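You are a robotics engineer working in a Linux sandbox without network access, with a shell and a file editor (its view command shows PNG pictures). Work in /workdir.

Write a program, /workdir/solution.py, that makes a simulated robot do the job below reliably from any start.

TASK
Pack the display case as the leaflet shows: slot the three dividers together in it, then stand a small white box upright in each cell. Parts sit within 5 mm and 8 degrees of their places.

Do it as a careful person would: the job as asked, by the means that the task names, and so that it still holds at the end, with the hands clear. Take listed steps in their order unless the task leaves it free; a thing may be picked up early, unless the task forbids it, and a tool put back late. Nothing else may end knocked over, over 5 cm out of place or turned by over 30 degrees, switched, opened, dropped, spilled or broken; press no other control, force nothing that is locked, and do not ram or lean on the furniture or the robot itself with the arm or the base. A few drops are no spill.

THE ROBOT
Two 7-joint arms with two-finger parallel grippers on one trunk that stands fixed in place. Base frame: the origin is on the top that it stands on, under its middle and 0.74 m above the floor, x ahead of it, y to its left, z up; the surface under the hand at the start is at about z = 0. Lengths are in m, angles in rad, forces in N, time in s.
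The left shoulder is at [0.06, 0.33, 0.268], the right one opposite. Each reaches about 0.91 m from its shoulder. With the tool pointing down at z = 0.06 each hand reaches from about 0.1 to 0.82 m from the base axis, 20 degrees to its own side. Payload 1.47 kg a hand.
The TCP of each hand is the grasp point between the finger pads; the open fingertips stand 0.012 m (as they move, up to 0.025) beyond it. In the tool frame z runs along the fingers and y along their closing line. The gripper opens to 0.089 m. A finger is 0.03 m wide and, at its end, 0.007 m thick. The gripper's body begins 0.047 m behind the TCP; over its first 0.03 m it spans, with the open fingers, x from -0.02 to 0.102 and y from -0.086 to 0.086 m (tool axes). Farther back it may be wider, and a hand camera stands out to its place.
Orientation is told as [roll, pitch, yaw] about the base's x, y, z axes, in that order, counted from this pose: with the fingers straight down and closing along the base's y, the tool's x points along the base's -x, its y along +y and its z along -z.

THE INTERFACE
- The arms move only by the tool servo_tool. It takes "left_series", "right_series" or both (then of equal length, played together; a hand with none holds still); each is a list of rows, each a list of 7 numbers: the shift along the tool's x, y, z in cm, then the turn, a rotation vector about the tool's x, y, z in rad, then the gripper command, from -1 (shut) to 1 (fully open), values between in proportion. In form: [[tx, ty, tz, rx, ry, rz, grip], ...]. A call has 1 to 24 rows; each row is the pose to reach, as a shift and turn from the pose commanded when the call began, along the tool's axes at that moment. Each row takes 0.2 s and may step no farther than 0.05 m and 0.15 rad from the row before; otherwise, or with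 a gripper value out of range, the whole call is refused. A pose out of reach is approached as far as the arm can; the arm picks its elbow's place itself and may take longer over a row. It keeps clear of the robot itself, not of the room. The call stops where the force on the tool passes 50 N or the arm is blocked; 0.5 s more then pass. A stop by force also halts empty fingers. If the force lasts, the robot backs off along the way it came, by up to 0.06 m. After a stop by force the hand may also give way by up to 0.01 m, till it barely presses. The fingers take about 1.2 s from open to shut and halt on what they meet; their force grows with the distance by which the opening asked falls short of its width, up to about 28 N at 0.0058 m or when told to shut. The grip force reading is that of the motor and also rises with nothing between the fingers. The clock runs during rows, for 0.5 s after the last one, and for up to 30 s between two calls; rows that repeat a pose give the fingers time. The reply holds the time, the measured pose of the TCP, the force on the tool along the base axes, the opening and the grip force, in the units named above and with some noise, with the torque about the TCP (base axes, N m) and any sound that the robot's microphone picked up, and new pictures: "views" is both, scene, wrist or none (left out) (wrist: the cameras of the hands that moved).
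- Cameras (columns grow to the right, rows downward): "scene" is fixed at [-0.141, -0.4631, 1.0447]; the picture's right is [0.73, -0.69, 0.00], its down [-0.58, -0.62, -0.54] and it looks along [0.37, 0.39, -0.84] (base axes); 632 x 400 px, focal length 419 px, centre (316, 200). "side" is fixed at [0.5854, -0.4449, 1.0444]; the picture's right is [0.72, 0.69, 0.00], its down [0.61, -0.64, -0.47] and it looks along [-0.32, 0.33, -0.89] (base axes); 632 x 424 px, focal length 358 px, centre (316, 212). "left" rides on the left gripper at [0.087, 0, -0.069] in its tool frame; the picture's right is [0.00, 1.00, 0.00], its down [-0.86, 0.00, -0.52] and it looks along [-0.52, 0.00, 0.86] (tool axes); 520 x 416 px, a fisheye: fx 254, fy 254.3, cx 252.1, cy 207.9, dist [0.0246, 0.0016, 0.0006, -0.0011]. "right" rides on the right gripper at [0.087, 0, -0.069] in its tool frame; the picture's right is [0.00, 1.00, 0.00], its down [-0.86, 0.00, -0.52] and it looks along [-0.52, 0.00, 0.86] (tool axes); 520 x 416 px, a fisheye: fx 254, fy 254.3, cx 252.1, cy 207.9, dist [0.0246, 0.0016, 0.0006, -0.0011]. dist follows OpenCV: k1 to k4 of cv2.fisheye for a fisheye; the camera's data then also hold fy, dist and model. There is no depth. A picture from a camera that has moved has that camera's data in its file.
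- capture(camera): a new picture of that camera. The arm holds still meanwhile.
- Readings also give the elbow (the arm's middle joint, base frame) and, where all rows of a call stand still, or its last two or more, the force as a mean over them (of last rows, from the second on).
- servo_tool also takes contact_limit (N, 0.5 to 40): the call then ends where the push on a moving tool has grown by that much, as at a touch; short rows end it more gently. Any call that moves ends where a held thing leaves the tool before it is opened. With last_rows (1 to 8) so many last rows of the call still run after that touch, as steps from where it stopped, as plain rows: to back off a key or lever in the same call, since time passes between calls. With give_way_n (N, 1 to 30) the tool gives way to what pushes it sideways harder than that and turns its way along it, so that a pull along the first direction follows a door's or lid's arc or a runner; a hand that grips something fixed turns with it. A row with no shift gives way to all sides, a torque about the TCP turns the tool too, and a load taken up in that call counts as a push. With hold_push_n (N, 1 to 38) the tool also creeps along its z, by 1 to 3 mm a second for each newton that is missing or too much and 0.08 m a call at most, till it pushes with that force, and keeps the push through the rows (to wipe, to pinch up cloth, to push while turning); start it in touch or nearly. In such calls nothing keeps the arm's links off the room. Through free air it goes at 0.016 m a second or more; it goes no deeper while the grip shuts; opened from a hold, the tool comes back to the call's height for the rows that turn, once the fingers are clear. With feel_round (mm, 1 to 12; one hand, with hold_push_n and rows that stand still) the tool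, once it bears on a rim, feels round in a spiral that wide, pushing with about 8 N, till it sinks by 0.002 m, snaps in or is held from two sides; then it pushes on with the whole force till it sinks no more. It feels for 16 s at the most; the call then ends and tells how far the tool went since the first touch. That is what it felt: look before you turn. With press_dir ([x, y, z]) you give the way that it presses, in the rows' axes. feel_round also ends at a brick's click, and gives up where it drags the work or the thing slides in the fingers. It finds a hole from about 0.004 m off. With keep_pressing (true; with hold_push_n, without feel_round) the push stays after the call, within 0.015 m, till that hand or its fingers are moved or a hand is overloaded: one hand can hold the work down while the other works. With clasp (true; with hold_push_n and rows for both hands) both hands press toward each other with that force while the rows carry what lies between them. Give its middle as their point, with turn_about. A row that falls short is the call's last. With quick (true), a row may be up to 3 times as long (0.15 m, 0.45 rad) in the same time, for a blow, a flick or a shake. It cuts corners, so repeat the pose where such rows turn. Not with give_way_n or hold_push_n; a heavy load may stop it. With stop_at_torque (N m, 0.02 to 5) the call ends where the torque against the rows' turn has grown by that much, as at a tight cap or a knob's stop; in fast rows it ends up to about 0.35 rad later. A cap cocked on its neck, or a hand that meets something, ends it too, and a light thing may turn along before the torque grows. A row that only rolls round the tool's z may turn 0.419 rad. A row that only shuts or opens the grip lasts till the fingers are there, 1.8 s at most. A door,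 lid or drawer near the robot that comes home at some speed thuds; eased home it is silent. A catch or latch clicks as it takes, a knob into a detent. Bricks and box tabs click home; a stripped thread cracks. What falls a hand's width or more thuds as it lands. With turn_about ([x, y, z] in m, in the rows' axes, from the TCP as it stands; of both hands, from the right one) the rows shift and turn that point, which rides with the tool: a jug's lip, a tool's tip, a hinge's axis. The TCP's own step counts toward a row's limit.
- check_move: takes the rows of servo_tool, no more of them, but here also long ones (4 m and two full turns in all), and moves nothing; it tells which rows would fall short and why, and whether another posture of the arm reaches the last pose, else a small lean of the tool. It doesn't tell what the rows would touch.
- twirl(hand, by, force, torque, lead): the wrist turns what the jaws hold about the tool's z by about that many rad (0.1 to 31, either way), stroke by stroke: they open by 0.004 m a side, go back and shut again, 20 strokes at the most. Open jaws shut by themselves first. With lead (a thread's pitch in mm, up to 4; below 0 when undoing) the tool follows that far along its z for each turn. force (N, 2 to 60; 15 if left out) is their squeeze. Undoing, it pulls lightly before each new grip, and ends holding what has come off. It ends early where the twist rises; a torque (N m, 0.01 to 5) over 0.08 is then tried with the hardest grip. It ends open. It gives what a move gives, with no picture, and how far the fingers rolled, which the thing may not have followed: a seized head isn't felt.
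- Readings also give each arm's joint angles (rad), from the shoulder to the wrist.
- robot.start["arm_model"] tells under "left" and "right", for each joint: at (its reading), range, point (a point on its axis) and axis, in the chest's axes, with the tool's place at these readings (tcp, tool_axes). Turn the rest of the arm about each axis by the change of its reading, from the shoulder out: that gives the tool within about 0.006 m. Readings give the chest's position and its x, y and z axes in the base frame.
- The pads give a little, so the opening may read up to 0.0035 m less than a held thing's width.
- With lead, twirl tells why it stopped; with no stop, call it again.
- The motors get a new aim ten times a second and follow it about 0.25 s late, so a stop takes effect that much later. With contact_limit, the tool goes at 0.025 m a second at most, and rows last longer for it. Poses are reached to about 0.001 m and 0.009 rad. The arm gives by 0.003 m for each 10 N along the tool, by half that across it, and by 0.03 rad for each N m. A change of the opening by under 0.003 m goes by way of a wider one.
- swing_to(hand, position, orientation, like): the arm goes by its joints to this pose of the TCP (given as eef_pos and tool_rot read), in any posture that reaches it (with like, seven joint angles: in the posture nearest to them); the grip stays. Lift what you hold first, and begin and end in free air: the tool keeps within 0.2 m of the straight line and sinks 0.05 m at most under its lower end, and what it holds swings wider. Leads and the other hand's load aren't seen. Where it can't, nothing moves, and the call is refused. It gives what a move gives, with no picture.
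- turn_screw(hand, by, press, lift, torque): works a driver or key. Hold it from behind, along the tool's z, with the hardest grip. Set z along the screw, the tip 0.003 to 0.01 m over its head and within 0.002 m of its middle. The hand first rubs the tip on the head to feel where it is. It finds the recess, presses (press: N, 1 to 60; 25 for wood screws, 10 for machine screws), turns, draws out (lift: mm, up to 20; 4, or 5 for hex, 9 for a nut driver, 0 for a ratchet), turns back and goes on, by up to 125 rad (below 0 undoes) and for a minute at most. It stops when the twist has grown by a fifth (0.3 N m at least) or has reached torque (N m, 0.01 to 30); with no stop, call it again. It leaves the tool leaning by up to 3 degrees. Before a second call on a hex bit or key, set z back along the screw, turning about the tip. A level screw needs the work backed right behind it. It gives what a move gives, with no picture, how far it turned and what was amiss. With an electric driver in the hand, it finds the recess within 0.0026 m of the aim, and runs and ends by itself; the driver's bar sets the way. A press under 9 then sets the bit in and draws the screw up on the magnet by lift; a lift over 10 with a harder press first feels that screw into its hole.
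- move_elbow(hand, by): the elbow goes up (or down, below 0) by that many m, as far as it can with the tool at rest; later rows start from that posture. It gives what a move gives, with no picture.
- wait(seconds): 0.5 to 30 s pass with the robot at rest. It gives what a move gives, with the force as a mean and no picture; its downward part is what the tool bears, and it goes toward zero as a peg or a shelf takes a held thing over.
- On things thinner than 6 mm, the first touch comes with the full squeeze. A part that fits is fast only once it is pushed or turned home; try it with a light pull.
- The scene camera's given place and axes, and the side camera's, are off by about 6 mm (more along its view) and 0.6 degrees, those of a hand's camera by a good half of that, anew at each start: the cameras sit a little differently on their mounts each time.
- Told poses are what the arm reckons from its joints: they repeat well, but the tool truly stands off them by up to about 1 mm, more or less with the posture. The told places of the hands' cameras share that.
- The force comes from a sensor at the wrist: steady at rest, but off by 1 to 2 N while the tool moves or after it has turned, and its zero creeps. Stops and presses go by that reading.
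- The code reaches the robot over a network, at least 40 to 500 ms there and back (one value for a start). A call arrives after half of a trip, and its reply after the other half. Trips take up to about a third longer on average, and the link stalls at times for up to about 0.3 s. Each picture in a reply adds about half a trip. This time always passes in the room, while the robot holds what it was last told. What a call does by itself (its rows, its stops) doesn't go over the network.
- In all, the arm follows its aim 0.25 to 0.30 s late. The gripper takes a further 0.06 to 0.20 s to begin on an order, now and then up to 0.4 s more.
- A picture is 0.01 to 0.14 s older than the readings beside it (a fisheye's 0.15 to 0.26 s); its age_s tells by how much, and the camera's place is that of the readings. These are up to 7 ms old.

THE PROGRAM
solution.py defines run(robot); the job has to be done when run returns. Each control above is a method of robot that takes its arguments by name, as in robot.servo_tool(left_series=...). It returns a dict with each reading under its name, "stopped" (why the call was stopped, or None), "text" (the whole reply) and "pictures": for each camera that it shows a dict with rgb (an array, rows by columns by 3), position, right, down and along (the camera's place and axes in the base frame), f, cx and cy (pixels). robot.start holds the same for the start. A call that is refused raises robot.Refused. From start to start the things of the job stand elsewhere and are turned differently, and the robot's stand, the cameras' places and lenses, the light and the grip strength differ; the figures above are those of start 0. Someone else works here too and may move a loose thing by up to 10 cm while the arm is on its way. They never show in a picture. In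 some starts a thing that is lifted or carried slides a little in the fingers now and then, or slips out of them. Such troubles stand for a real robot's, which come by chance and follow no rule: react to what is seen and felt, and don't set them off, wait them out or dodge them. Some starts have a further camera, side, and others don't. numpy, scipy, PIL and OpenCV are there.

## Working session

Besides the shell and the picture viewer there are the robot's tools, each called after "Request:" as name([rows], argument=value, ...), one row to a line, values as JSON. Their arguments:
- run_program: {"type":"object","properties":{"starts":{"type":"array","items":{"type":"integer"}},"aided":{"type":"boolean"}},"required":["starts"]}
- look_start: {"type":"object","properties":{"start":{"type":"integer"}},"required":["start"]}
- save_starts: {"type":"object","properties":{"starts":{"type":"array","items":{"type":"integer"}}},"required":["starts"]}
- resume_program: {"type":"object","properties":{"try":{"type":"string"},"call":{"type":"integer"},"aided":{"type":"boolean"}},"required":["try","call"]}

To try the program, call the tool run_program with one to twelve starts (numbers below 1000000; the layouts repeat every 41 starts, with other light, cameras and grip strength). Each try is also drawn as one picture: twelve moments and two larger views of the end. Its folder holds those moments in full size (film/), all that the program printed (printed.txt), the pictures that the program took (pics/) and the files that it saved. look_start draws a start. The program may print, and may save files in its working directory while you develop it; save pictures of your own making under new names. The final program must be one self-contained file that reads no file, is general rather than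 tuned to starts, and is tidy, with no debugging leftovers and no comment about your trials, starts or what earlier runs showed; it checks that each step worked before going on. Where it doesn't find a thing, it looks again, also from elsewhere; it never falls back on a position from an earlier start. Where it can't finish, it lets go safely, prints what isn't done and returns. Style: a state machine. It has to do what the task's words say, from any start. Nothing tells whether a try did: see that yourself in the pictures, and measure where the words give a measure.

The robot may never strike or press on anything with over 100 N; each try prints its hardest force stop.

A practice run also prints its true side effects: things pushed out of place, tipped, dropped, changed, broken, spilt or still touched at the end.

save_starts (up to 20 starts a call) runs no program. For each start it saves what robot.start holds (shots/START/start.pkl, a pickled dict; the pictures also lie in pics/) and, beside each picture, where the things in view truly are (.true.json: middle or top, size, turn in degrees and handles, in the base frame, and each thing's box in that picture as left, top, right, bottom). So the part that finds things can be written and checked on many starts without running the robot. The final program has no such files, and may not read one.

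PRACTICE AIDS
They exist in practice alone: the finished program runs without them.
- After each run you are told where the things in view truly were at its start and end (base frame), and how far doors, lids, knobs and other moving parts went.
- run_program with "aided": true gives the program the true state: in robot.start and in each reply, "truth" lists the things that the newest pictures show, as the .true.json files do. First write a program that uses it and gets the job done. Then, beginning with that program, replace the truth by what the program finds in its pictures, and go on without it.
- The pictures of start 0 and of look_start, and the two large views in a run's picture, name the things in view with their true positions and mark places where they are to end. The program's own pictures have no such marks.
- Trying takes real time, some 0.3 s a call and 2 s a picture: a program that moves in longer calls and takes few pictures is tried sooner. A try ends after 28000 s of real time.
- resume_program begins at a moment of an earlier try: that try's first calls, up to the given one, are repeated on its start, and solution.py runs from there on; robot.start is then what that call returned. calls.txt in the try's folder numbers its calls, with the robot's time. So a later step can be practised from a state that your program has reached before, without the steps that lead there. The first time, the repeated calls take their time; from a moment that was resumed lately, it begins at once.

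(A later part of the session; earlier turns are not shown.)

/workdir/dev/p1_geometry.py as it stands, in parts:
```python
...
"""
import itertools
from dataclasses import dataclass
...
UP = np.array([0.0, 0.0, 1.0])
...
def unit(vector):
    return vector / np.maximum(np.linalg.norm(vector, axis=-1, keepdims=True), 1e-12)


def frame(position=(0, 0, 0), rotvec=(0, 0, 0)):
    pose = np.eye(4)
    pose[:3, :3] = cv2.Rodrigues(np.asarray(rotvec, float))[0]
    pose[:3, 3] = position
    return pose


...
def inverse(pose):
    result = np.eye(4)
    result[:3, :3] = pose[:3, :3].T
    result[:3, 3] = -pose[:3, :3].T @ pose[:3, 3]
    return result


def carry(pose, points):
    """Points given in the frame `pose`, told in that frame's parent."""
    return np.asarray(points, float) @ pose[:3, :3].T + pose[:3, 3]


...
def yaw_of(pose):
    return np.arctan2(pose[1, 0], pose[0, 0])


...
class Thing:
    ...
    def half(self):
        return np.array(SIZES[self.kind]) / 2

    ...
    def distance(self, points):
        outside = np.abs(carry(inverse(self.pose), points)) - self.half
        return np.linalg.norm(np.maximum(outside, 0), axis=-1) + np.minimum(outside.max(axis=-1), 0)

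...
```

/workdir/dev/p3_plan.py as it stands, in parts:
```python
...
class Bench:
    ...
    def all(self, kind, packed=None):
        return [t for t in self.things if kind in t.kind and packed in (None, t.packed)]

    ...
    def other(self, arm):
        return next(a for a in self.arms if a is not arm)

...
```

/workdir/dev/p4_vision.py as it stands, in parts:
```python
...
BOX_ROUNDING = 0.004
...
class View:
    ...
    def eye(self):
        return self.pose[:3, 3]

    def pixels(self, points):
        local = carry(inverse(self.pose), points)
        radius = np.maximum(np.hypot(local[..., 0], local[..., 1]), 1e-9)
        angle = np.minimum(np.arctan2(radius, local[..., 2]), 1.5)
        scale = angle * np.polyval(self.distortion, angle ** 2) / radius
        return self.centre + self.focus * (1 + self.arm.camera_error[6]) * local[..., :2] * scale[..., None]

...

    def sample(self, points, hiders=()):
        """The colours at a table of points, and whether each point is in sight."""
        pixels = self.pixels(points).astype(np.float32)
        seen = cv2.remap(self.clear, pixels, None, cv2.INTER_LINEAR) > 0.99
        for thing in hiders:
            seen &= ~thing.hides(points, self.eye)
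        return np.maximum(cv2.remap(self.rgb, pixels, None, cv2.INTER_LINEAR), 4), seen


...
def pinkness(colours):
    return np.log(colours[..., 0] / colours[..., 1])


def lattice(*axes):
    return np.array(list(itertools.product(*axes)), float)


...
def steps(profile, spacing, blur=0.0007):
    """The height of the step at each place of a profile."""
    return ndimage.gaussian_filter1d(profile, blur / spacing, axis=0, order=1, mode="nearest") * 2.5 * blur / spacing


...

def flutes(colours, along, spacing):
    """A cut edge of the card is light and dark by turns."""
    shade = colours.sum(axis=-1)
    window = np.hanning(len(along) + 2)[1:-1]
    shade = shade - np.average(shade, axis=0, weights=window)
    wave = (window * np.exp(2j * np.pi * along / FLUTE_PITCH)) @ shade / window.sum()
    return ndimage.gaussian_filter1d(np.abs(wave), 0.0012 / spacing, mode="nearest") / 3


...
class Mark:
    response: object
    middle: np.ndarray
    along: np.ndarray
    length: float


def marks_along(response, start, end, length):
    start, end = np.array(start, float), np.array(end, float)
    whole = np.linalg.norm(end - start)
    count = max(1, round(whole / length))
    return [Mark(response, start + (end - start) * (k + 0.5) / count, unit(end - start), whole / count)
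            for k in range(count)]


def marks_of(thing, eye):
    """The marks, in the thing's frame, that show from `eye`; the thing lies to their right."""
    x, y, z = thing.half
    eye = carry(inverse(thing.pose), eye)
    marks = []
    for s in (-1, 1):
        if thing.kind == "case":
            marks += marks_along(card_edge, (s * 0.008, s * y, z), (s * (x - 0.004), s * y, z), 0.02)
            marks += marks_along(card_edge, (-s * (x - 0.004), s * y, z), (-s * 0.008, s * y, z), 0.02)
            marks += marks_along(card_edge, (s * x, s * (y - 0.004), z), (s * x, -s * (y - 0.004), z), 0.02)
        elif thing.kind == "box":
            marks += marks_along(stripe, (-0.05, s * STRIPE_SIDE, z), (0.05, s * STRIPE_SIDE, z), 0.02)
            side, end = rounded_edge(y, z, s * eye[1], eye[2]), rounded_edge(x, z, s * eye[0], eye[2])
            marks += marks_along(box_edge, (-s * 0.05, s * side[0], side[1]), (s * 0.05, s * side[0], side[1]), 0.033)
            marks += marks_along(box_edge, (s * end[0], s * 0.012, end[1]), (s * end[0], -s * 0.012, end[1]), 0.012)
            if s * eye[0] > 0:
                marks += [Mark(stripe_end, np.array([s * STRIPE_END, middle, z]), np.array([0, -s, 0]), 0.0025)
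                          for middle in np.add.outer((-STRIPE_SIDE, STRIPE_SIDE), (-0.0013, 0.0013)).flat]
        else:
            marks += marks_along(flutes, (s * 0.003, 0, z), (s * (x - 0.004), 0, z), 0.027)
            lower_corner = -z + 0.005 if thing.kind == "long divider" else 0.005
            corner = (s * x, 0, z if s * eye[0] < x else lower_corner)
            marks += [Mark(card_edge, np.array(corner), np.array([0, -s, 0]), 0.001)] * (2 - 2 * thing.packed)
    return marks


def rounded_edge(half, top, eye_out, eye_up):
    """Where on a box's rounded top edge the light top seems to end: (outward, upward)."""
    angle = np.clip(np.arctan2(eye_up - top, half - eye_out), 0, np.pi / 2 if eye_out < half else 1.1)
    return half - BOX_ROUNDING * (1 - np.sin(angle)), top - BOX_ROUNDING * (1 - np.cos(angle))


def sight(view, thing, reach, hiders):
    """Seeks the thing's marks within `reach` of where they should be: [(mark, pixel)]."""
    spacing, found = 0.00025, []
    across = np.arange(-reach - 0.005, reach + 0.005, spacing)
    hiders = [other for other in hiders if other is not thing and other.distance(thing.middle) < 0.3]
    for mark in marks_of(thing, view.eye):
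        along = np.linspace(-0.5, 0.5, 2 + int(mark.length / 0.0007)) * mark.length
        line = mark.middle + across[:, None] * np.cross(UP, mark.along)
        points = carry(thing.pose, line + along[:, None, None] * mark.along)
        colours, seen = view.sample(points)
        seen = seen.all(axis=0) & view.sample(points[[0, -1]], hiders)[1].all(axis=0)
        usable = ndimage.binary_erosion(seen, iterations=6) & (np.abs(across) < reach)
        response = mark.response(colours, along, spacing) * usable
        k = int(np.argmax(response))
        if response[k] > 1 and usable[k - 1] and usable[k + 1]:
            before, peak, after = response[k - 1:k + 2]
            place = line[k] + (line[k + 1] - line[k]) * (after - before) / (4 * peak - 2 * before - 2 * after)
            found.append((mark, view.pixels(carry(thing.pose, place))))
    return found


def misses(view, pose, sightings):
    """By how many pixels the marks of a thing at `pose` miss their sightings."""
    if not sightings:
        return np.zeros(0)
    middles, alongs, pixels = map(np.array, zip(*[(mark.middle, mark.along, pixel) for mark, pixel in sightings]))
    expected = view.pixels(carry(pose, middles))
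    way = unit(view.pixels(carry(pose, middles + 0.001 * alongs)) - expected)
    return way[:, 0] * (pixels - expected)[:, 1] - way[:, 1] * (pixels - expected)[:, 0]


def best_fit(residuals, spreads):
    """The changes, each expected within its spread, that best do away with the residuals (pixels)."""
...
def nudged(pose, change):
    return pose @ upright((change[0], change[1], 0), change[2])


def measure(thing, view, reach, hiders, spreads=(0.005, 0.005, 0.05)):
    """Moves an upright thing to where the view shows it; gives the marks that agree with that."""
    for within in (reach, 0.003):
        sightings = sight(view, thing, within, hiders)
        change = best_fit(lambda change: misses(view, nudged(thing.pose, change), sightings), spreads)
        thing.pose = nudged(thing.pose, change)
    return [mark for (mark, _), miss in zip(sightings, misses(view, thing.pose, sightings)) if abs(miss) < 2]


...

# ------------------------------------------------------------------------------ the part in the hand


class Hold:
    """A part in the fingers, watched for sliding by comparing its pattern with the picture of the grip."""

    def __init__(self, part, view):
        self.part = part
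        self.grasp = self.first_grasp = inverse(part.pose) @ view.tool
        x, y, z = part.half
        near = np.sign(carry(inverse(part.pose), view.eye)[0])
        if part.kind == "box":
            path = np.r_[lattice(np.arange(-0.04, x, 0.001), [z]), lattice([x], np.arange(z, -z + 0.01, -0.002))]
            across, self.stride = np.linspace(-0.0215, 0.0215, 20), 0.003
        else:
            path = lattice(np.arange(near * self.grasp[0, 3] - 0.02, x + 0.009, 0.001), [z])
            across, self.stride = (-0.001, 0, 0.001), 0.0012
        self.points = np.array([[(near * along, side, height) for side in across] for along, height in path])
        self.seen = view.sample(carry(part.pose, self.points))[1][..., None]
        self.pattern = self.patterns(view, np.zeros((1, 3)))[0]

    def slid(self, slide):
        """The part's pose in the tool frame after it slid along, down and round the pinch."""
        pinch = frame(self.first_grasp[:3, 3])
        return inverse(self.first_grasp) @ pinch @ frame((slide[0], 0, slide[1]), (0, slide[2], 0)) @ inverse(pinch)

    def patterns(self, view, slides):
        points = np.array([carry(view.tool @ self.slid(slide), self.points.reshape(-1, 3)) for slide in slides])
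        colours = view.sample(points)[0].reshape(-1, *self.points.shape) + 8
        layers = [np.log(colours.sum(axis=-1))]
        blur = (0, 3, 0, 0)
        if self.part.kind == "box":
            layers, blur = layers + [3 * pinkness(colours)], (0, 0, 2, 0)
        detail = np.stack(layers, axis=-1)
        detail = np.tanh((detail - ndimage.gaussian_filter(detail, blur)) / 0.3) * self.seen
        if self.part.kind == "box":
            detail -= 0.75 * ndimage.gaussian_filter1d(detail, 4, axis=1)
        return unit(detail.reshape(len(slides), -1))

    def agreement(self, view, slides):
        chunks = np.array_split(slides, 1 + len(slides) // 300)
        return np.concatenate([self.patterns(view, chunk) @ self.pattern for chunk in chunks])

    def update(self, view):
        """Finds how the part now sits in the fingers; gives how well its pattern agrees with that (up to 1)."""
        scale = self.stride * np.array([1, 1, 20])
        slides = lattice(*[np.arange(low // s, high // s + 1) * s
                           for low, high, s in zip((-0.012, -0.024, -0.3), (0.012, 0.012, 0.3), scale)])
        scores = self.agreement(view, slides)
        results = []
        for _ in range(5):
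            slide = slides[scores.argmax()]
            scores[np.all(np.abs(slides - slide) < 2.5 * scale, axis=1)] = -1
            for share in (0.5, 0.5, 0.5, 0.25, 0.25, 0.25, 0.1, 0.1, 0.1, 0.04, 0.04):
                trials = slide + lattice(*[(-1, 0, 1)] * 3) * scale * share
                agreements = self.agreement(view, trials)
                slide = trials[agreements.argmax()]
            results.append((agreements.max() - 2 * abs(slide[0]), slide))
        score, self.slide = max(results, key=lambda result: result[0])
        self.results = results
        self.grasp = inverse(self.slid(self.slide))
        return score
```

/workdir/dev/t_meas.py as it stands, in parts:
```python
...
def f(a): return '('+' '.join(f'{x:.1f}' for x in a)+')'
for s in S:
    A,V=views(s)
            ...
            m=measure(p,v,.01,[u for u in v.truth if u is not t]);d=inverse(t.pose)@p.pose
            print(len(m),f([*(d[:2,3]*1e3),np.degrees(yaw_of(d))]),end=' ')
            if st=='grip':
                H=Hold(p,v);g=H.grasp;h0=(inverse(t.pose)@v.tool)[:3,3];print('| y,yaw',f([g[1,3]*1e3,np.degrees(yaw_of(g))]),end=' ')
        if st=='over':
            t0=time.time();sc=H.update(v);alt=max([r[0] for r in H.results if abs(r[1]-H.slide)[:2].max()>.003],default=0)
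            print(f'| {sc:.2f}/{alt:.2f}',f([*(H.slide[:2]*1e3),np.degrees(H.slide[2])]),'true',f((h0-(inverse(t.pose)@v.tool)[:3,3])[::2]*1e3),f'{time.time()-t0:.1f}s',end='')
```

```bash
cd /workdir/dev; python - <<'E'
s=open('p4_vision.py').read()
a=s.index('class Hold:')
s=s[:a]+'''class Hold:
    """A part in the fingers, watched for sliding by comparing its pattern with the picture of the grip."""

    def __init__(self, part, view):
        self.part = part
        self.grasp = self.first_grasp = inverse(part.pose) @ view.tool
        x, _, z = part.half
        near = np.sign(self.grasp[0, 0])
        pinch = near * self.grasp[0, 3]
        if part.kind == "box":
            top = np.arange(pinch - 0.03, x - BOX_ROUNDING / 2, 0.001)
            path = np.r_[lattice(top, [z]), lattice([x], np.arange(z - 0.01, -z + 0.015, -0.003))]
            across, self.stride = np.linspace(-0.0215, 0.0215, 30), 0.004
        else:
            path = lattice(np.arange(max(-x, pinch - 0.07), x + 0.009, 0.001), [z])
            across, self.stride = (-0.001, 0, 0.001), 0.0015
        self.points = np.array([[(near * along, side, height) for side in across] for along, height in path])
        self.shown = ((np.abs(path[:, 0] - pinch + 0.003) > 0.022) | (part.kind == "box"))[:, None, None]
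        self.pattern = self.patterns(view, np.zeros((1, 3)))[0]

    def slid(self, slide):
        """The part's pose in the tool frame after it slid along, down and round the pinch."""
        pinch = frame(self.first_grasp[:3, 3])
        return inverse(self.first_grasp) @ pinch @ frame((slide[0], 0, slide[1]), (0, slide[2], 0)) @ inverse(pinch)

    def patterns(self, view, slides):
        """For each slide the fine detail, free of shadows, that the view shows where the part would be."""
        points = np.array([carry(view.tool @ self.slid(slide), self.points.reshape(-1, 3)) for slide in slides])
        colours = view.sample(points)[0].reshape(-1, *self.points.shape) + 8
        detail = np.log(colours.sum(axis=-1, keepdims=True))
        detail -= ndimage.gaussian_filter1d(detail, 3, axis=1)
        if self.part.kind == "box":
            detail = np.concatenate([detail, 2 * pinkness(colours)[..., None]], axis=-1)
            detail -= detail.mean(axis=2, keepdims=True)
            detail -= 0.7 * ndimage.gaussian_filter1d(detail, 5, axis=1)
        return unit((np.tanh(detail / 0.3) * self.shown).reshape(len(slides), -1))

    def polish(self, view, slide, scale):
        """Gauss-Newton steps from `slide`; gives the agreement and the slide that they end with."""
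        for share in (0.5, 0.5, 0.3, 0.3, 0.2, 0.2, 0.1, 0.1, 0.1, 0.1):
            probes = np.diag(scale * share)
            patterns = self.patterns(view, np.r_[[slide], slide + probes, slide - probes])
            slopes = (patterns[1:4] - patterns[4:]).T / 2
            step = np.linalg.lstsq(slopes, self.pattern - patterns[0], rcond=None)[0] @ probes
            trials = slide + np.outer((0, 0.5, 1, 2, 4), step)
            agreements = self.patterns(view, trials) @ self.pattern
            slide = trials[agreements.argmax()]
        return agreements.max(), slide

    def update(self, view):
        """Finds how the part now sits in the fingers; gives how well its pattern agrees with that (up to 1)."""
        scale = self.stride * np.array([1, 1, 20])
        slides = lattice(*[np.arange(low // s, high // s + 1) * s
                           for low, high, s in zip((-0.012, -0.024, -0.3), (0.012, 0.012, 0.3), scale)])
        scores = np.concatenate([self.patterns(view, chunk) @ self.pattern
                                 for chunk in np.array_split(slides, 1 + len(slides) // 200)])
        results = []
        for _ in range(4):
            slide = slides[scores.argmax()]
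            scores[np.all(np.abs(slides - slide) < 2.5 * scale, axis=1)] = -1
            results.append(self.polish(view, slide, scale))
        agreement, self.slide = max(results, key=lambda result: result[0] - 2 * abs(result[1][0]))
        self.results = results
        self.grasp = inverse(self.slid(self.slide))
        return agreement
'''
s=s.replace('''def flutes(colours''','''def card_end(colours, _along, spacing):
    """A card seen edge on ends: the colour along its line becomes that of its surroundings."""
    strangeness = ndimage.gaussian_filter1d(colours @ (-0.5, 0, 1), 1, axis=0)
    beside = np.maximum(strangeness[0], strangeness[-1])
    return steps(np.clip(strangeness.min(axis=0) / np.maximum(beside, 10), 0, 1), spacing) / 0.25


def flutes(colours''')
a=s.index('''        else:
            marks += marks_along(flutes''');b=s.index('def rounded_edge')
s=s[:a]+'''        elif thing.packed:
            marks += marks_along(flutes, (s * 0.003, 0, z), (s * (x - 0.004), 0, z), 0.027)
        else:
            if s * eye[1] < y:
                marks += marks_along(card_edge, (-s * (x - 0.004), s * y, z), (s * (x - 0.004), s * y, z), 0.016)
            lower_corner = -z + 0.005 if thing.kind == "long divider" else 0.005
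            corner = (s * x, 0, z if s * eye[0] < x else lower_corner)
            marks.append(Mark(card_end, np.array(corner), np.array([0, -s, 0]), 0.010))
    return marks


'''+s[b:]
s=s.replace("    for within in (reach, 0.003):","    for within in (reach, reach, 0.003):")
s=s.replace('''    for within in (reach, reach, 0.003):
        sightings = sight(view, thing, within, hiders)
        change = best_fit(lambda change: misses(view, nudged(thing.pose, change), sightings), spreads)
        thing.pose = nudged(thing.pose, change)
''','''    expected = thing.pose
    for within in (reach, 0.7 * reach, 0.003):
        sightings = sight(view, thing, within, hiders)
        thing.pose = nudged(expected, best_fit(lambda change: misses(view, nudged(expected, change), sightings), spreads))
''')
open('p4_vision.py','w').write(s)
E
sed -i "s/^for s in S:/for s in (18,0,29,22,8,33):/" t_meas.py; python t_meas.py
```

```text
 18 r short 12 (0.5 -1.7 -0.0) 12 (0.6 -2.9 -0.0) 3 (0.5 -3.7 0.2) | y,yaw (1.8 -0.1) | 0.97/0.68 (-0.4 -0.6 -0.1) true (0.1 -1.1) 1.0s
 18 r long 15 (-0.4 -1.4 0.2) 15 (-0.0 -2.6 0.2) 3 (0.4 -3.5 0.2) | y,yaw (2.1 -0.2) | 0.95/0.85 (0.1 0.1 0.1) true (0.9 0.1) 1.2s
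 18 l long 22 (1.7 0.2 0.3) 26 (1.6 0.2 0.2) 5 (1.2 0.6 0.2) | y,yaw (0.4 -0.0) | 0.94/0.76 (-0.0 0.2 -0.1) true (0.1 0.6) 1.0s
 18 r box 22 (0.6 -1.0 0.1) 24 (0.4 -1.9 0.0) 13 (0.3 -3.0 0.4) | y,yaw (1.6 -0.2) | 0.83/0.49 (-0.4 0.4 -0.1) true (1.1 0.1) 0.8s
 18 r box 23 (-0.5 -0.6 -0.1) 24 (-0.3 -1.9 -0.2) 14 (-0.4 -1.7 0.0) | y,yaw (1.3 -0.2) | 0.87/0.62 (-0.2 0.3 -0.1) true (0.9 -0.2) 0.7s
 18 r box 24 (-0.3 -1.0 -0.2) 24 (-0.5 -2.1 -0.2) 16 (-1.5 -2.9 0.2) | y,yaw (1.5 -0.2) | 0.78/0.55 (0.0 -0.0 -0.2) true (-1.1 -0.7) 0.7s
 0 l short 12 (1.3 -0.6 0.1) 12 (0.6 -0.4 -0.0) 3 (1.1 -0.0 -0.1) | y,yaw (0.3 0.2) | 0.91/0.63 (0.2 -0.5 -0.0) true (0.6 -0.4) 0.9s
 0 l long 15 (0.0 0.3 0.0) 15 (0.1 0.5 -0.1) 3 (0.2 -0.0 -0.0) | y,yaw (0.4 0.1) | 0.63/0.59 (0.0 -0.4 0.3) true (-0.2 -0.2) 0.9s
 0 l long 15 (1.8 1.1 0.0) 15 (0.7 0.5 0.0) 3 (1.0 1.1 -0.4) | y,yaw (-0.5 0.3) | 0.86/0.78 (0.4 0.3 -0.3) true (0.0 0.7) 0.9s
 0 l box 24 (-0.3 1.1 0.0) 24 (-0.7 1.1 0.1) 15 (-0.6 0.5 -0.2) | y,yaw (-0.3 0.3) | 0.78/0.67 (-0.0 -0.2 -0.1) true (-0.0 0.8) 0.7s
 0 l box 17 (-0.7 1.1 -0.7) 24 (-0.5 0.6 -0.5) 13 (-0.8 -0.3 -0.4) | y,yaw (0.5 0.4) | 0.77/0.58 (0.2 -0.2 -0.1) true (-0.3 0.2) 0.7s
 0 l box 24 (-0.0 0.2 0.4) 24 (-0.9 -0.0 0.3) 15 (-1.1 -0.4 -0.2) | y,yaw (0.2 -0.0) | 0.77/0.56 (-0.2 -0.7 -0.1) true (-0.6 0.4) 0.7s
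 0 l box 24 (0.7 0.6 -0.3) 24 (-0.2 0.4 -0.2) 13 (0.0 -0.4 -0.4) | y,yaw (0.3 0.4) | 0.79/0.49 (-0.0 -0.6 -0.3) true (1.0 -0.1) 0.7s
 0 r box 24 (-1.4 0.2 0.2) 24 (-2.2 1.4 0.1) 13 (-2.2 0.7 -0.1) | y,yaw (-0.4 -0.0) | 0.68/0.54 (-0.3 -0.4 -0.0) true (-0.7 0.2) 0.7s
 0 l box 24 (-1.0 0.2 0.3) 24 (-1.2 0.2 0.3) 23 (-1.1 0.2 0.2) | y,yaw (-48.0 -0.0) 
 29 l short 16 (-0.6 -0.4 0.2) 21 (-0.3 -0.4 0.1) 3 (-0.3 -0.0 0.1) | y,yaw (0.3 0.1) | 0.73/0.59 (1.2 -1.2 -2.7) true (0.2 -0.1) 0.9s
 29 r long 15 (-0.3 0.1 0.3) 16 (-0.6 -0.5 0.3) 3 (0.6 -0.6 0.1) | y,yaw (0.3 -0.0) | 0.94/0.87 (0.1 0.1 -0.1) true (1.1 0.0) 0.9s
 29 l long 21 (0.2 -0.3 0.2) 27 (-0.1 -0.3 0.1) 3 (-0.3 -0.5 0.5) | y,yaw (0.6 -0.3) | 0.88/0.83 (0.0 -0.2 -0.0) true (-0.2 -0.3) 0.9s
 29 r box 21 (0.3 -0.1 0.5) 24 (0.0 -0.1 0.5) 13 (-0.3 0.2 0.5) | y,yaw (-0.5 -0.6) | 0.85/0.65 (-0.1 0.4 0.1) true (-0.0 0.1) 0.8s
 29 r box 24 (-0.9 -0.7 -0.1) 24 (-0.7 -1.0 -0.1) 12 (-0.9 -0.1 -0.1) | y,yaw (-0.4 0.3) | 0.88/0.66 (0.2 -0.1 -0.1) true (1.0 0.4) 0.8s
 22 l short 23 (0.9 1.0 0.0) 23 (1.1 0.8 0.0) 5 (1.1 -0.5 0.3) | y,yaw (-0.2 -0.1) | 0.86/0.72 (0.3 -0.1 0.2) true (0.2 -0.2) 1.0s
 22 l long 28 (1.6 0.9 0.1) 30 (1.5 0.7 0.0) 5 (1.3 0.3 0.3) | y,yaw (-0.1 -0.3) | 0.89/0.69 (-1.2 -2.1 -1.9) true (-0.9 -1.7) 0.9s
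 22 l long 15 (0.7 0.4 -0.0) 29 (1.2 -0.1 -0.1) 5 (1.0 0.2 0.4) | y,yaw (-0.3 -0.4) | 0.87/0.80 (0.3 -0.1 -0.1) true (0.7 -0.0) 0.9s
 22 l box 24 (-0.5 1.0 0.3) 24 (-0.8 0.7 0.3) 10 (-0.2 0.3 0.2) | y,yaw (-0.5 -0.2) | 0.78/0.58 (-0.7 -5.2 0.2) true (-1.3 -5.0) 0.7s
 22 l box 22 (0.5 -0.6 0.2) 24 (-0.1 -0.2 0.2) 10 (-0.0 -0.9 -0.2) | y,yaw (0.7 0.1) | 0.72/0.63 (-1.3 -0.9 -0.4) true (-0.6 0.6) 0.7s
 22 r box 24 (-0.4 -0.4 -0.4) 23 (-0.1 -0.4 -0.3) 15 (-0.1 -0.0 -0.1) | y,yaw (-0.0 0.1) | 0.76/0.56 (-0.6 0.2 0.0) true (-0.3 0.6) 0.7s
 22 l box 20 (5.0 -0.1 0.5) 20 (4.9 -0.2 0.4) 20 (4.9 -0.2 0.5) | y,yaw (-12.6 -0.7) 
 8 l short 12 (-0.1 0.3 -0.1) 12 (-0.1 0.2 -0.0) 3 (-0.4 1.0 0.1) | y,yaw (-0.5 -0.1) | 0.79/0.56 (-0.4 -0.3 0.4) true (0.0 0.3) 0.9s
 8 l long 28 (0.0 0.2 -0.1) 28 (-0.2 0.2 -0.2) 3 (0.1 0.7 0.1) | y,yaw (-0.0 -0.1) | 0.82/0.78 (0.2 -0.3 0.0) true (0.8 0.4) 0.9s
 8 l long 14 (0.2 0.5 -0.2) 15 (0.2 0.5 -0.2) 3 (-0.0 0.5 0.1) | y,yaw (-0.6 -0.0) | 0.41/0.42 (-0.9 2.0 5.1) true (0.9 -0.2) 0.9s
 8 l box 24 (-0.2 -0.1 -0.5) 24 (-0.4 -0.1 -0.5) 13 (-0.5 0.8 -0.2) | y,yaw (-0.2 -0.0) | 0.65/0.65 (-1.0 -3.6 -0.8) true (-0.4 -3.6) 0.7s
 8 l box 18 (5.0 0.4 0.2) 23 (-0.6 0.4 0.2) 10 (-0.3 0.5 -0.2) | y,yaw (-0.6 -0.0) | 0.89/0.65 (0.1 0.3 0.1) true (-0.1 0.1) 0.7s
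 8 l box 22 (-0.7 -0.2 0.1) 23 (-1.2 -0.3 0.1) 13 (-1.2 0.8 0.3) | y,yaw (-0.9 0.0) | 0.76/0.66 (-0.2 -0.8 -0.4) true (-0.2 0.2) 0.7s
 8 l box 24 (-0.7 -0.2 -0.2) 24 (-0.5 0.2 -0.2) 14 (-0.3 0.9 0.1) | y,yaw (-0.5 -0.0) | 0.82/0.70 (-0.4 -6.1 -0.5) true (0.5 -4.9) 0.7s
 8 r box 23 (0.9 -0.3 0.0) 21 (5.9 -0.5 0.2) 11 (5.4 -1.0 0.0) | y,yaw (1.2 0.1) | 0.61/0.62 (-4.4 -0.5 6.2) true (-0.4 -0.1) 0.8s
 33 l short 14 (0.1 -0.9 -0.5) 23 (0.5 -0.6 -0.4) 5 (0.9 -0.6 -0.1) | y,yaw (0.4 -0.0) | 0.32/0.29 (-10.3 0.2 -17.0) true (-0.2 -5.9) 0.9s
 33 l long 21 (-0.3 2.6 -0.3) 28 (0.8 0.8 -0.3) 5 (0.8 -0.5 1.0) | y,yaw (0.8 -1.2) | 0.78/0.77 (0.1 0.1 0.0) true (-0.2 -0.5) 0.9s
 33 l long 18 (0.8 -1.3 -0.2) 28 (1.3 -1.5 -0.1) 5 (1.5 -1.0 0.6) | y,yaw (0.6 -0.6) | 0.82/0.65 (-0.2 -0.1 -0.1) true (0.5 -0.2) 0.9s
 33 l box 24 (-0.0 1.2 0.4) 24 (0.1 1.1 0.4) 13 (0.3 0.9 0.3) | y,yaw (-1.2 -0.4) | 0.37/0.32 (-1.8 -7.1 4.0) true (0.3 -7.2) 0.7s
 33 l box 23 (0.6 -0.7 0.1) 24 (0.8 -0.2 0.0) 12 (0.6 -0.2 -0.1) | y,yaw (-0.4 -0.1) | 0.74/0.65 (-0.3 0.6 0.3) true (0.2 0.3) 0.7s
 33 r box 24 (0.9 1.6 0.4) 24 (1.2 1.3 0.4) 8 (1.4 0.6 0.2) | y,yaw (0.2 -0.2) | 0.66/0.60 (-0.8 -0.6 -0.4) true (-0.1 -0.0) 0.7s
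 33 l box 22 (0.4 0.1 0.0) 24 (0.1 0.5 -0.2) 8 (0.7 0.8 -0.0) | y,yaw (-0.6 0.0) | 0.74/0.55 (0.0 0.3 0.0) true (0.6 0.1) 1.0s
 33 r box 19 (5.9 -1.2 -0.4) 23 (1.3 -1.7 -0.2) 10 (1.9 -1.1 0.1) | y,yaw (0.5 -0.0) | 0.68/0.55 (0.4 -11.0 0.4) true (0.6 -10.9) 1.0s
 33 r box 24 (1.5 -0.5 -0.2) 24 (2.2 -0.2 -0.2) 10 (2.7 -1.0 0.1) | y,yaw (0.3 -0.1) | 0.65/0.50 (-0.9 -3.1 0.1) true (0.4 -2.8) 1.0s
```

```bash
cd /workdir; grep -h -i -m3 "check_move" -A2 runs/*/calls.txt | head -8 | cut -c1-300; grep -h -i "fall short\|would" runs/*/printed.txt | head -8 | cut -c1-400; grep -h "travel failed\|swing odd" runs/010*/out.txt | cut -c1-220
```

```text
2 3.0 s check_move
3 4.6 s servo_tool
4 4.8 s check_move
5 6.4 s servo_tool
6 6.5 s check_move
7 9.4 s servo_tool
8 9.5 s check_move
check [0.2, -0.33, 0.11] 0.1654801368713379 {'stopped': None, 'text': "right hand would fall short: row 1 (row 1: the arm would meet the robot's body; short by 0.014 m and 0.0 rad; no clear posture reaches the last pose from here; it does with the tool turned by [0.0, 0.262, 0.0] rad about the base axes)", 'right hand would fall short': "row 1 (row 1: the arm would meet the robot's body; short by 
check [0.18, -0.33, 0.11] 0.2531008720397949 {'stopped': None, 'text': "right hand would fall short: row 1 (row 1: the arm would meet the robot's body; short by 0.034 m and 0.0 rad; no clear posture reaches the last pose from here)", 'right hand would fall short': "row 1 (row 1: the arm would meet the robot's body; short by 0.034 m and 0.0 rad; no clear posture reaches the last pose from here)", '
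check [0.34, 0.31, 0.25] 0.2321937084197998 {'stopped': None, 'text': 'right hand would fall short: row 1 (row 1: the arm is stretched; short by 0.016 m and 0.0 rad; no clear posture reaches the last pose from here; it does with the tool turned by [0.262, 0.0, 0.0] rad about the base axes)', 'right hand would fall short': 'row 1 (row 1: the arm is stretched; short by 0.016 m and 0.0 rad; no clear 
   swing odd [ 0.773  0.01   0.476  2.072 -0.005  1.065  1.672] [ 0.773  0.009  0.475  2.075 -0.003  1.063  1.667] [ 1.2467  0.0037 -0.0002  2.0821 -0.      1.0558  1.6619]
   swing odd [ 0.22  -0.059  0.473  2.021  0.031  1.178 -1.115] [ 0.473 -0.059  0.227  2.026  0.016  1.176 -1.103] [ 0.7053 -0.0595  0.0001  2.0276 -0.0001  1.1733 -1.0924]
   travel failed None [ 0.386 -1.407  0.037  2.566  0.049  1.984  0.258]
   travel failed None [ 0.895  0.038  0.663  1.904 -0.026  1.204 -2.286]
   travel failed None [ 1.499  0.529 -0.234  1.342 -0.049  1.272  1.499]
   travel failed None [ 0.447 -1.361  0.07   2.595 -0.01   1.885  1.339]
   swing odd [-1.037  0.042  0.386  1.915 -0.014  1.19  -0.545] [-1.037  0.037  0.386  1.92  -0.014  1.187 -0.541] [-0.6554  0.036   0.      1.9195  0.      1.1859 -0.5507]
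   swing odd [ 0.794 -0.052  0.552  2.135  0.03   1.054  1.642] [ 1.073 -0.049  0.276  2.138  0.014  1.052  1.653] [ 1.3522 -0.0484  0.      2.1418  0.      1.0481  1.6645]
   travel failed None [ 0.38  -1.412  0.035  2.571  0.045  1.977  0.253]
   travel failed None [-0.037 -0.246  1.52   1.946  0.262  1.223 -1.581]
   travel failed None [ 1.501  0.534 -0.237  1.332 -0.045  1.278  1.496]
   travel failed None [ 0.426 -1.367  0.073  2.599 -0.005  1.887  1.314]
   swing odd [ 0.593 -0.845 -1.255  1.262 -0.897  2.007  0.562] [ 0.593 -0.845 -1.255  1.262 -0.897  2.007  0.562] [-1.5709  0.1357  0.      1.3285  0.      1.6771  0.0001]
   travel failed stopped in row 9 (left hand): the arm was blocked (arm near the other arm); the commanded pose is now the measured one [-0.648 -0.833  1.508  1.752  0.831  1.499 -0.913]
   travel failed None [ 0.984  0.316  0.393  1.684 -0.349  1.087  1.239]
   travel failed None [ 0.96   0.316  0.407  1.691 -0.332  1.07   1.134]
   travel failed None [ 0.96   0.316  0.405  1.691 -0.332  1.07   1.134]
   travel failed None [ 0.302 -1.408  0.086  2.601 -0.002  1.885  0.911]
   travel failed None [ 0.894  0.492  0.489  1.408 -0.209  1.098 -0.112]
```

```bash
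cd /workdir/dev; python - <<'E'
s=open('p4_vision.py').read()
a=s.index('def sight(');b=s.index('def misses(')
s=s[:a]+'''def sight(view, thing, reach, hiders):
    """Seeks the thing's marks, all together, within `reach` of where they should be: [(mark, pixel)]."""
    spacing = 0.00025
    across = np.arange(-reach - 0.006, reach + 0.006, spacing)
    hiders = [other for other in hiders if other is not thing and other.distance(thing.middle) < 0.3]
    marks = marks_of(thing, view.eye)
    shifts = np.linspace(-reach, reach, 1 + 2 * round(reach / 0.001))
    changes = lattice(shifts, shifts, shifts / thing.half[0])
    responses, offsets, votes = [], [], -20 * np.linalg.norm(changes[:, :2], axis=1)
    for mark in marks:
        along = np.linspace(-0.5, 0.5, 2 + int(mark.length / 0.0007)) * mark.length
        points = carry(thing.pose, mark.middle + across[:, None] * mark.left + along[:, None, None] * mark.along)
        colours, seen = view.sample(points)
        seen = seen.all(axis=0) & view.sample(points[[0, -1]], hiders)[1].all(axis=0)
        responses.append(np.maximum(mark.response(colours, along, spacing), 0) * ndimage.binary_erosion(seen, iterations=6))
        offsets.append(changes @ (*mark.left[:2], mark.middle @ mark.along))
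        votes = votes + np.interp(offsets[-1], across, np.log1p(responses[-1] ** 2))
    found = []
    for mark, response, offset in zip(marks, responses, offsets):
        k = np.clip(np.argmax(response * (np.abs(across - offset[votes.argmax()]) < 0.0015 + reach / 8)), 1, len(across) - 2)
        before, peak, after = response[k - 1:k + 2]
        if peak > max(1, before, after) and min(before, after) > 0:
            place = across[k] + spacing * (after - before) / (4 * peak - 2 * before - 2 * after)
            found.append((mark, view.pixels(carry(thing.pose, mark.middle + place * mark.left))))
    return found


'''+s[b:]
s=s.replace('''    length: float

''','''    length: float

    @property
    def left(self):
        return np.cross(UP, self.along)

''',1)
s=s.replace("(reach, 0.7 * reach, 0.003)","(reach, 0.6 * reach, 0.002)")
a=s.index('class Hold:')
s=s[:a]+'''class Hold:
    """A part in the fingers, watched for sliding by comparing its pattern with the picture of the grip."""

    def __init__(self, part, view):
        self.part = part
        self.grasp = self.first_grasp = inverse(part.pose) @ view.tool
        x, _, z = part.half
        near = np.sign(self.grasp[0, 0])
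        pinch = near * self.grasp[0, 3]
        if part.kind == "box":
            top = np.arange(pinch - 0.03, x - BOX_ROUNDING / 2, 0.001)
            path = np.r_[lattice(top, [z]), lattice([x], np.arange(z - 0.01, -z + 0.015, -0.003))]
            across, self.stride, self.blur = np.linspace(-0.0215, 0.0215, 24), 0.003, 1.8
        else:
            path = lattice(np.arange(max(-x, pinch - 0.07), x + 0.009, 0.001), [z])
            across, self.stride, self.blur = (-0.001, 0, 0.001), 0.0015, 0.8
        self.points = np.array([[(near * along, side, height) for side in across] for along, height in path])
        self.shown = ((np.abs(path[:, 0] - pinch + 0.003) > 0.022) | (part.kind == "box"))[:, None, None]
        self.pattern = self.patterns(view.blurred(self.blur), np.zeros((1, 5)))[0]

    def slid(self, slide):
        """The part's pose in the tool frame after a shift (x, y, z) and a turn (y, z) round the pinch."""
        pinch = frame(self.first_grasp[:3, 3])
        return inverse(self.first_grasp) @ pinch @ frame(slide[:3], (0, *slide[3:])) @ inverse(pinch)

    def patterns(self, view, slides):
        """For each slide the fine detail, free of shadows, that the view shows where the part would be."""
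        points = np.array([carry(view.tool @ self.slid(slide), self.points.reshape(-1, 3)) for slide in slides])
        colours = view.sample(points)[0].reshape(-1, *self.points.shape) + 8
        detail = np.log(colours.sum(axis=-1, keepdims=True))
        detail -= ndimage.gaussian_filter1d(detail, 3, axis=1)
        if self.part.kind == "box":
            detail = np.concatenate([detail, 2 * pinkness(colours)[..., None]], axis=-1)
            detail -= detail.mean(axis=2, keepdims=True)
            detail -= 0.7 * ndimage.gaussian_filter1d(detail, 5, axis=1)
        return unit((np.tanh(detail / 0.3) * self.shown).reshape(len(slides), -1))

    def polish(self, view, slide, scale):
        """Gauss-Newton steps from `slide`; gives the agreement and the slide that they end with."""
        for share in (0.5, 0.5, 0.3, 0.3, 0.2, 0.2, 0.1, 0.1, 0.1, 0.1):
            probes = np.diag(scale * share)
            slopes = (self.patterns(view, slide + probes) - self.patterns(view, slide - probes)).T / 2
            step = np.linalg.lstsq(slopes, self.pattern - self.patterns(view, [slide])[0], rcond=None)[0] @ probes
            trials = np.clip(slide + np.outer((0, 0.5, 1, 2, 4), step), *SLIDE_LIMITS)
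            agreements = self.patterns(view, trials) @ self.pattern
            slide = trials[agreements.argmax()]
        return agreements.max(), slide

    def update(self, view):
        """Finds how the part now sits in the fingers; gives how well its pattern agrees with that (up to 1)."""
        view = view.blurred(self.blur)
        scale = self.stride * np.array([1, 0.6, 1, 20, 15])
        slides = lattice(*[np.arange(np.ceil(low / s), high // s + 1) * s for low, high, s in zip(*SLIDE_LIMITS, scale)])
        scores = np.concatenate([self.patterns(view, chunk) @ self.pattern
                                 for chunk in np.array_split(slides, 1 + len(slides) // 200)])
        results = [self.polish(view, np.zeros(5), scale)]
        for _ in range(6):
            slide = slides[scores.argmax()]
            scores[np.all(np.abs(slides - slide) < 2.5 * scale, axis=1)] = -1
            results.append(self.polish(view, slide, scale))
        agreement, self.slide = max(results, key=lambda result: result[0] - 3 * abs(result[1][0]))
        self.results = results
        self.grasp = inverse(self.slid(self.slide))
        return agreement
'''
s=s.replace('''# ------------------------------------------------------------------------------ the part in the hand

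''','''# ------------------------------------------------------------------------------ the part in the hand

SLIDE_LIMITS = (-0.012, -0.0015, -0.024, -0.3, -0.02), (0.012, 0.0015, 0.012, 0.3, 0.02)

''')
s=s.replace('''    def sample(self, points''','''    def blurred(self, width):
        view = copy.copy(self)
        view.rgb = cv2.GaussianBlur(self.rgb, (0, 0), width)
        return view

    def sample(self, points''')
open('p4_vision.py','w').write(s)
s=open('p1_geometry.py').read()
s=s.replace("import itertools","import copy\nimport itertools")
open('p1_geometry.py','w').write(s)
s=open('t_meas.py').read()
s=s.replace("abs(r[1]-H.slide)[:2]","abs(r[1]-H.slide)[:3]").replace("f([*(H.slide[:2]*1e3),np.degrees(H.slide[2])])","f([*(H.slide[:3]*1e3),*np.degrees(H.slide[3:])])").replace("print(len(m),f([*(d[:2,3]*1e3),np.degrees(yaw_of(d))]),end=' ')","print(f'{len(m)}:{d[0,3]*1e3:.1f}',end=' ')").replace(";print('| y,yaw',f([g[1,3]*1e3,np.degrees(yaw_of(g))]),end=' ')","").replace(",f'{time.time()-t0:.1f}s'","")
open('t_meas.py','w').write(s)
E
time python t_meas.py
```

```text
 18 r short 12:0.5 12:0.6 3:0.5 | 0.97/0.68 (-0.5 0.0 -0.7 0.0 0.1) true (0.1 -1.1)
 18 r long 15:-0.4 15:-0.0 3:0.4 | 0.94/0.87 (0.1 -0.0 0.1 0.2 0.1) true (0.9 0.1)
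 18 l long 20:1.7 26:1.6 5:1.2 | 0.94/0.77 (0.0 -0.0 0.2 -0.1 -0.0) true (0.1 0.6)
 18 r box 22:0.6 24:0.4 13:0.3 | 0.87/0.74 (-0.4 0.2 0.3 -0.1 -0.0) true (1.1 0.1)
 18 r box 23:-0.5 24:-0.3 14:-0.4 | 0.94/0.81 (-0.2 -0.0 0.3 -0.0 0.0) true (0.9 -0.2)
 18 r box 24:-0.3 24:-0.5 16:-1.5 | 0.84/0.74 (0.0 0.1 0.3 -0.1 -0.2) true (-1.1 -0.7)
 0 l short 12:1.3 12:0.6 3:1.1 | 0.93/0.74 (0.2 -0.1 -0.5 0.0 0.0) true (0.6 -0.4)
 0 l long 14:0.0 15:0.1 3:0.2 | 0.95/0.88 (0.3 0.8 0.0 0.1 -0.1) true (-0.2 -0.2)
 0 l long 15:1.8 15:0.7 3:1.0 | 0.93/0.86 (0.2 -0.4 0.0 -0.1 -0.1) true (0.0 0.7)
 0 l box 24:-0.3 24:-0.7 15:-0.6 | 0.83/0.72 (-0.4 -0.3 -0.9 -0.2 0.3) true (-0.0 0.8)
 0 l box 17:-0.7 24:-0.5 13:-0.8 | 0.86/0.75 (0.1 0.1 -0.0 -0.1 -0.0) true (-0.3 0.2)
 0 l box 23:0.1 24:-0.9 15:-1.1 | 0.91/0.80 (-0.2 0.3 -0.6 0.1 -0.1) true (-0.6 0.4)
 0 l box 24:0.7 24:-0.2 13:0.0 | 0.82/0.70 (-0.0 -0.1 -0.5 -0.2 0.3) true (1.0 -0.1)
 0 r box 24:-1.4 24:-2.2 13:-2.2 | 0.89/0.77 (-0.3 0.2 -0.5 0.0 -0.2) true (-0.7 0.2)
 0 l box 24:-1.0 24:-1.2 23:-1.1 
 29 l short 16:-0.6 21:-0.3 3:-0.3 | 0.96/0.72 (0.4 0.4 -0.1 -0.0 -0.1) true (0.2 -0.1)
 29 r long 15:-0.3 16:-0.6 3:0.6 | 0.94/0.87 (0.1 0.0 0.1 -0.1 0.0) true (1.1 0.0)
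 29 l long 19:0.2 27:-0.1 3:-0.3 | 0.92/0.86 (0.1 -0.3 -0.2 -0.0 0.0) true (-0.2 -0.3)
 29 r box 21:0.3 24:0.0 13:-0.3 | 0.88/0.77 (-0.3 -0.2 0.3 0.1 0.0) true (-0.0 0.1)
 29 r box 24:-0.9 24:-0.7 12:-0.9 | 0.94/0.81 (0.1 0.0 -0.3 -0.1 0.1) true (1.0 0.4)
 22 l short 23:0.9 23:1.1 5:1.1 | 0.93/0.77 (0.0 -0.3 -0.3 0.3 -0.0) true (0.2 -0.2)
 22 l long 28:1.6 29:1.6 5:1.3 | 0.92/0.86 (-1.3 0.1 -2.1 -1.9 -0.2) true (-0.9 -1.7)
 22 l long 15:0.7 29:1.2 5:1.0 | 0.94/0.84 (-0.0 -0.3 -0.4 0.1 -0.0) true (0.7 -0.0)
 22 l box 24:-0.5 24:-0.8 10:-0.2 | 0.89/0.77 (-0.7 0.2 -5.3 0.2 -0.3) true (-1.3 -5.0)
 22 l box 22:0.5 24:-0.1 10:-0.0 | 0.89/0.82 (-1.1 0.5 -0.2 -0.3 -0.0) true (-0.6 0.6)
 22 r box 24:-0.4 23:-0.1 15:-0.1 | 0.88/0.77 (-0.5 0.1 0.3 0.1 -0.1) true (-0.3 0.6)
 22 l box 24:-0.5 24:-0.4 24:-0.3 
 8 l short 12:-0.1 12:-0.1 3:-0.4 | 0.92/0.67 (-0.0 -0.3 0.1 0.1 -0.1) true (0.0 0.3)
 8 l long 26:0.0 29:-0.2 3:0.1 | 0.92/0.87 (0.2 0.4 -0.3 0.1 0.0) true (0.8 0.4)
 8 l long 14:0.2 15:0.2 3:-0.0 | 0.94/0.87 (0.4 -0.9 0.2 0.1 0.1) true (0.9 -0.2)
 8 l box 24:-0.2 24:-0.4 13:-0.5 | 0.86/0.75 (-1.3 1.0 -4.1 -0.6 -0.0) true (-0.4 -3.6)
 8 l box 19:0.6 23:-0.6 10:-0.3 | 0.91/0.77 (0.2 -0.0 -0.1 0.2 0.2) true (-0.1 0.1)
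 8 l box 22:-0.7 23:-1.2 12:-1.2 | 0.89/0.80 (0.1 -0.7 0.1 -0.4 -0.0) true (-0.2 0.2)
 8 l box 24:-0.7 24:-0.5 14:-0.3 | 0.86/0.80 (-0.4 -0.1 -5.5 -0.5 -0.1) true (0.5 -4.9)
 8 r box 23:0.9 24:1.0 15:0.4 | 0.77/0.72 (-0.9 -0.3 0.1 4.5 0.1) true (-0.4 -0.1)
 33 l short 14:0.1 22:0.5 5:0.9 | 0.90/0.68 (0.0 1.0 -7.1 0.3 0.0) true (-0.2 -5.9)
 33 l long 21:-0.3 24:0.8 5:0.8 | 0.92/0.80 (0.2 -0.4 -0.0 -0.0 0.0) true (-0.2 -0.5)
 33 l long 18:0.8 28:1.3 5:1.5 | 0.89/0.79 (-0.3 0.4 -0.1 -0.1 -0.1) true (0.5 -0.2)
 33 l box 24:-0.0 24:0.1 11:0.3 | 0.74/0.65 (-0.2 -1.5 -8.0 -0.6 0.1) true (0.3 -7.2)
 33 l box 23:0.6 24:0.8 12:0.6 | 0.94/0.83 (-0.4 -0.1 0.4 0.2 0.1) true (0.2 0.3)
 33 r box 24:0.9 23:1.2 8:1.4 | 0.85/0.82 (-1.3 -0.6 -1.1 -0.6 0.3) true (-0.1 -0.0)
 33 l box 22:0.4 24:0.1 8:0.7 | 0.94/0.84 (-0.3 -0.3 0.3 -0.2 0.0) true (0.6 0.1)
 33 r box 23:0.6 21:1.3 9:1.9 | 0.88/0.74 (-0.0 0.1 -10.8 0.4 0.1) true (0.6 -10.9)
 33 r box 24:1.5 24:2.2 8:2.8 | 0.82/0.69 (-1.3 -0.4 -3.5 -0.1 0.2) true (0.4 -2.8)
real	1m44.353s
user	2m0.744s
sys	0m2.837s
```

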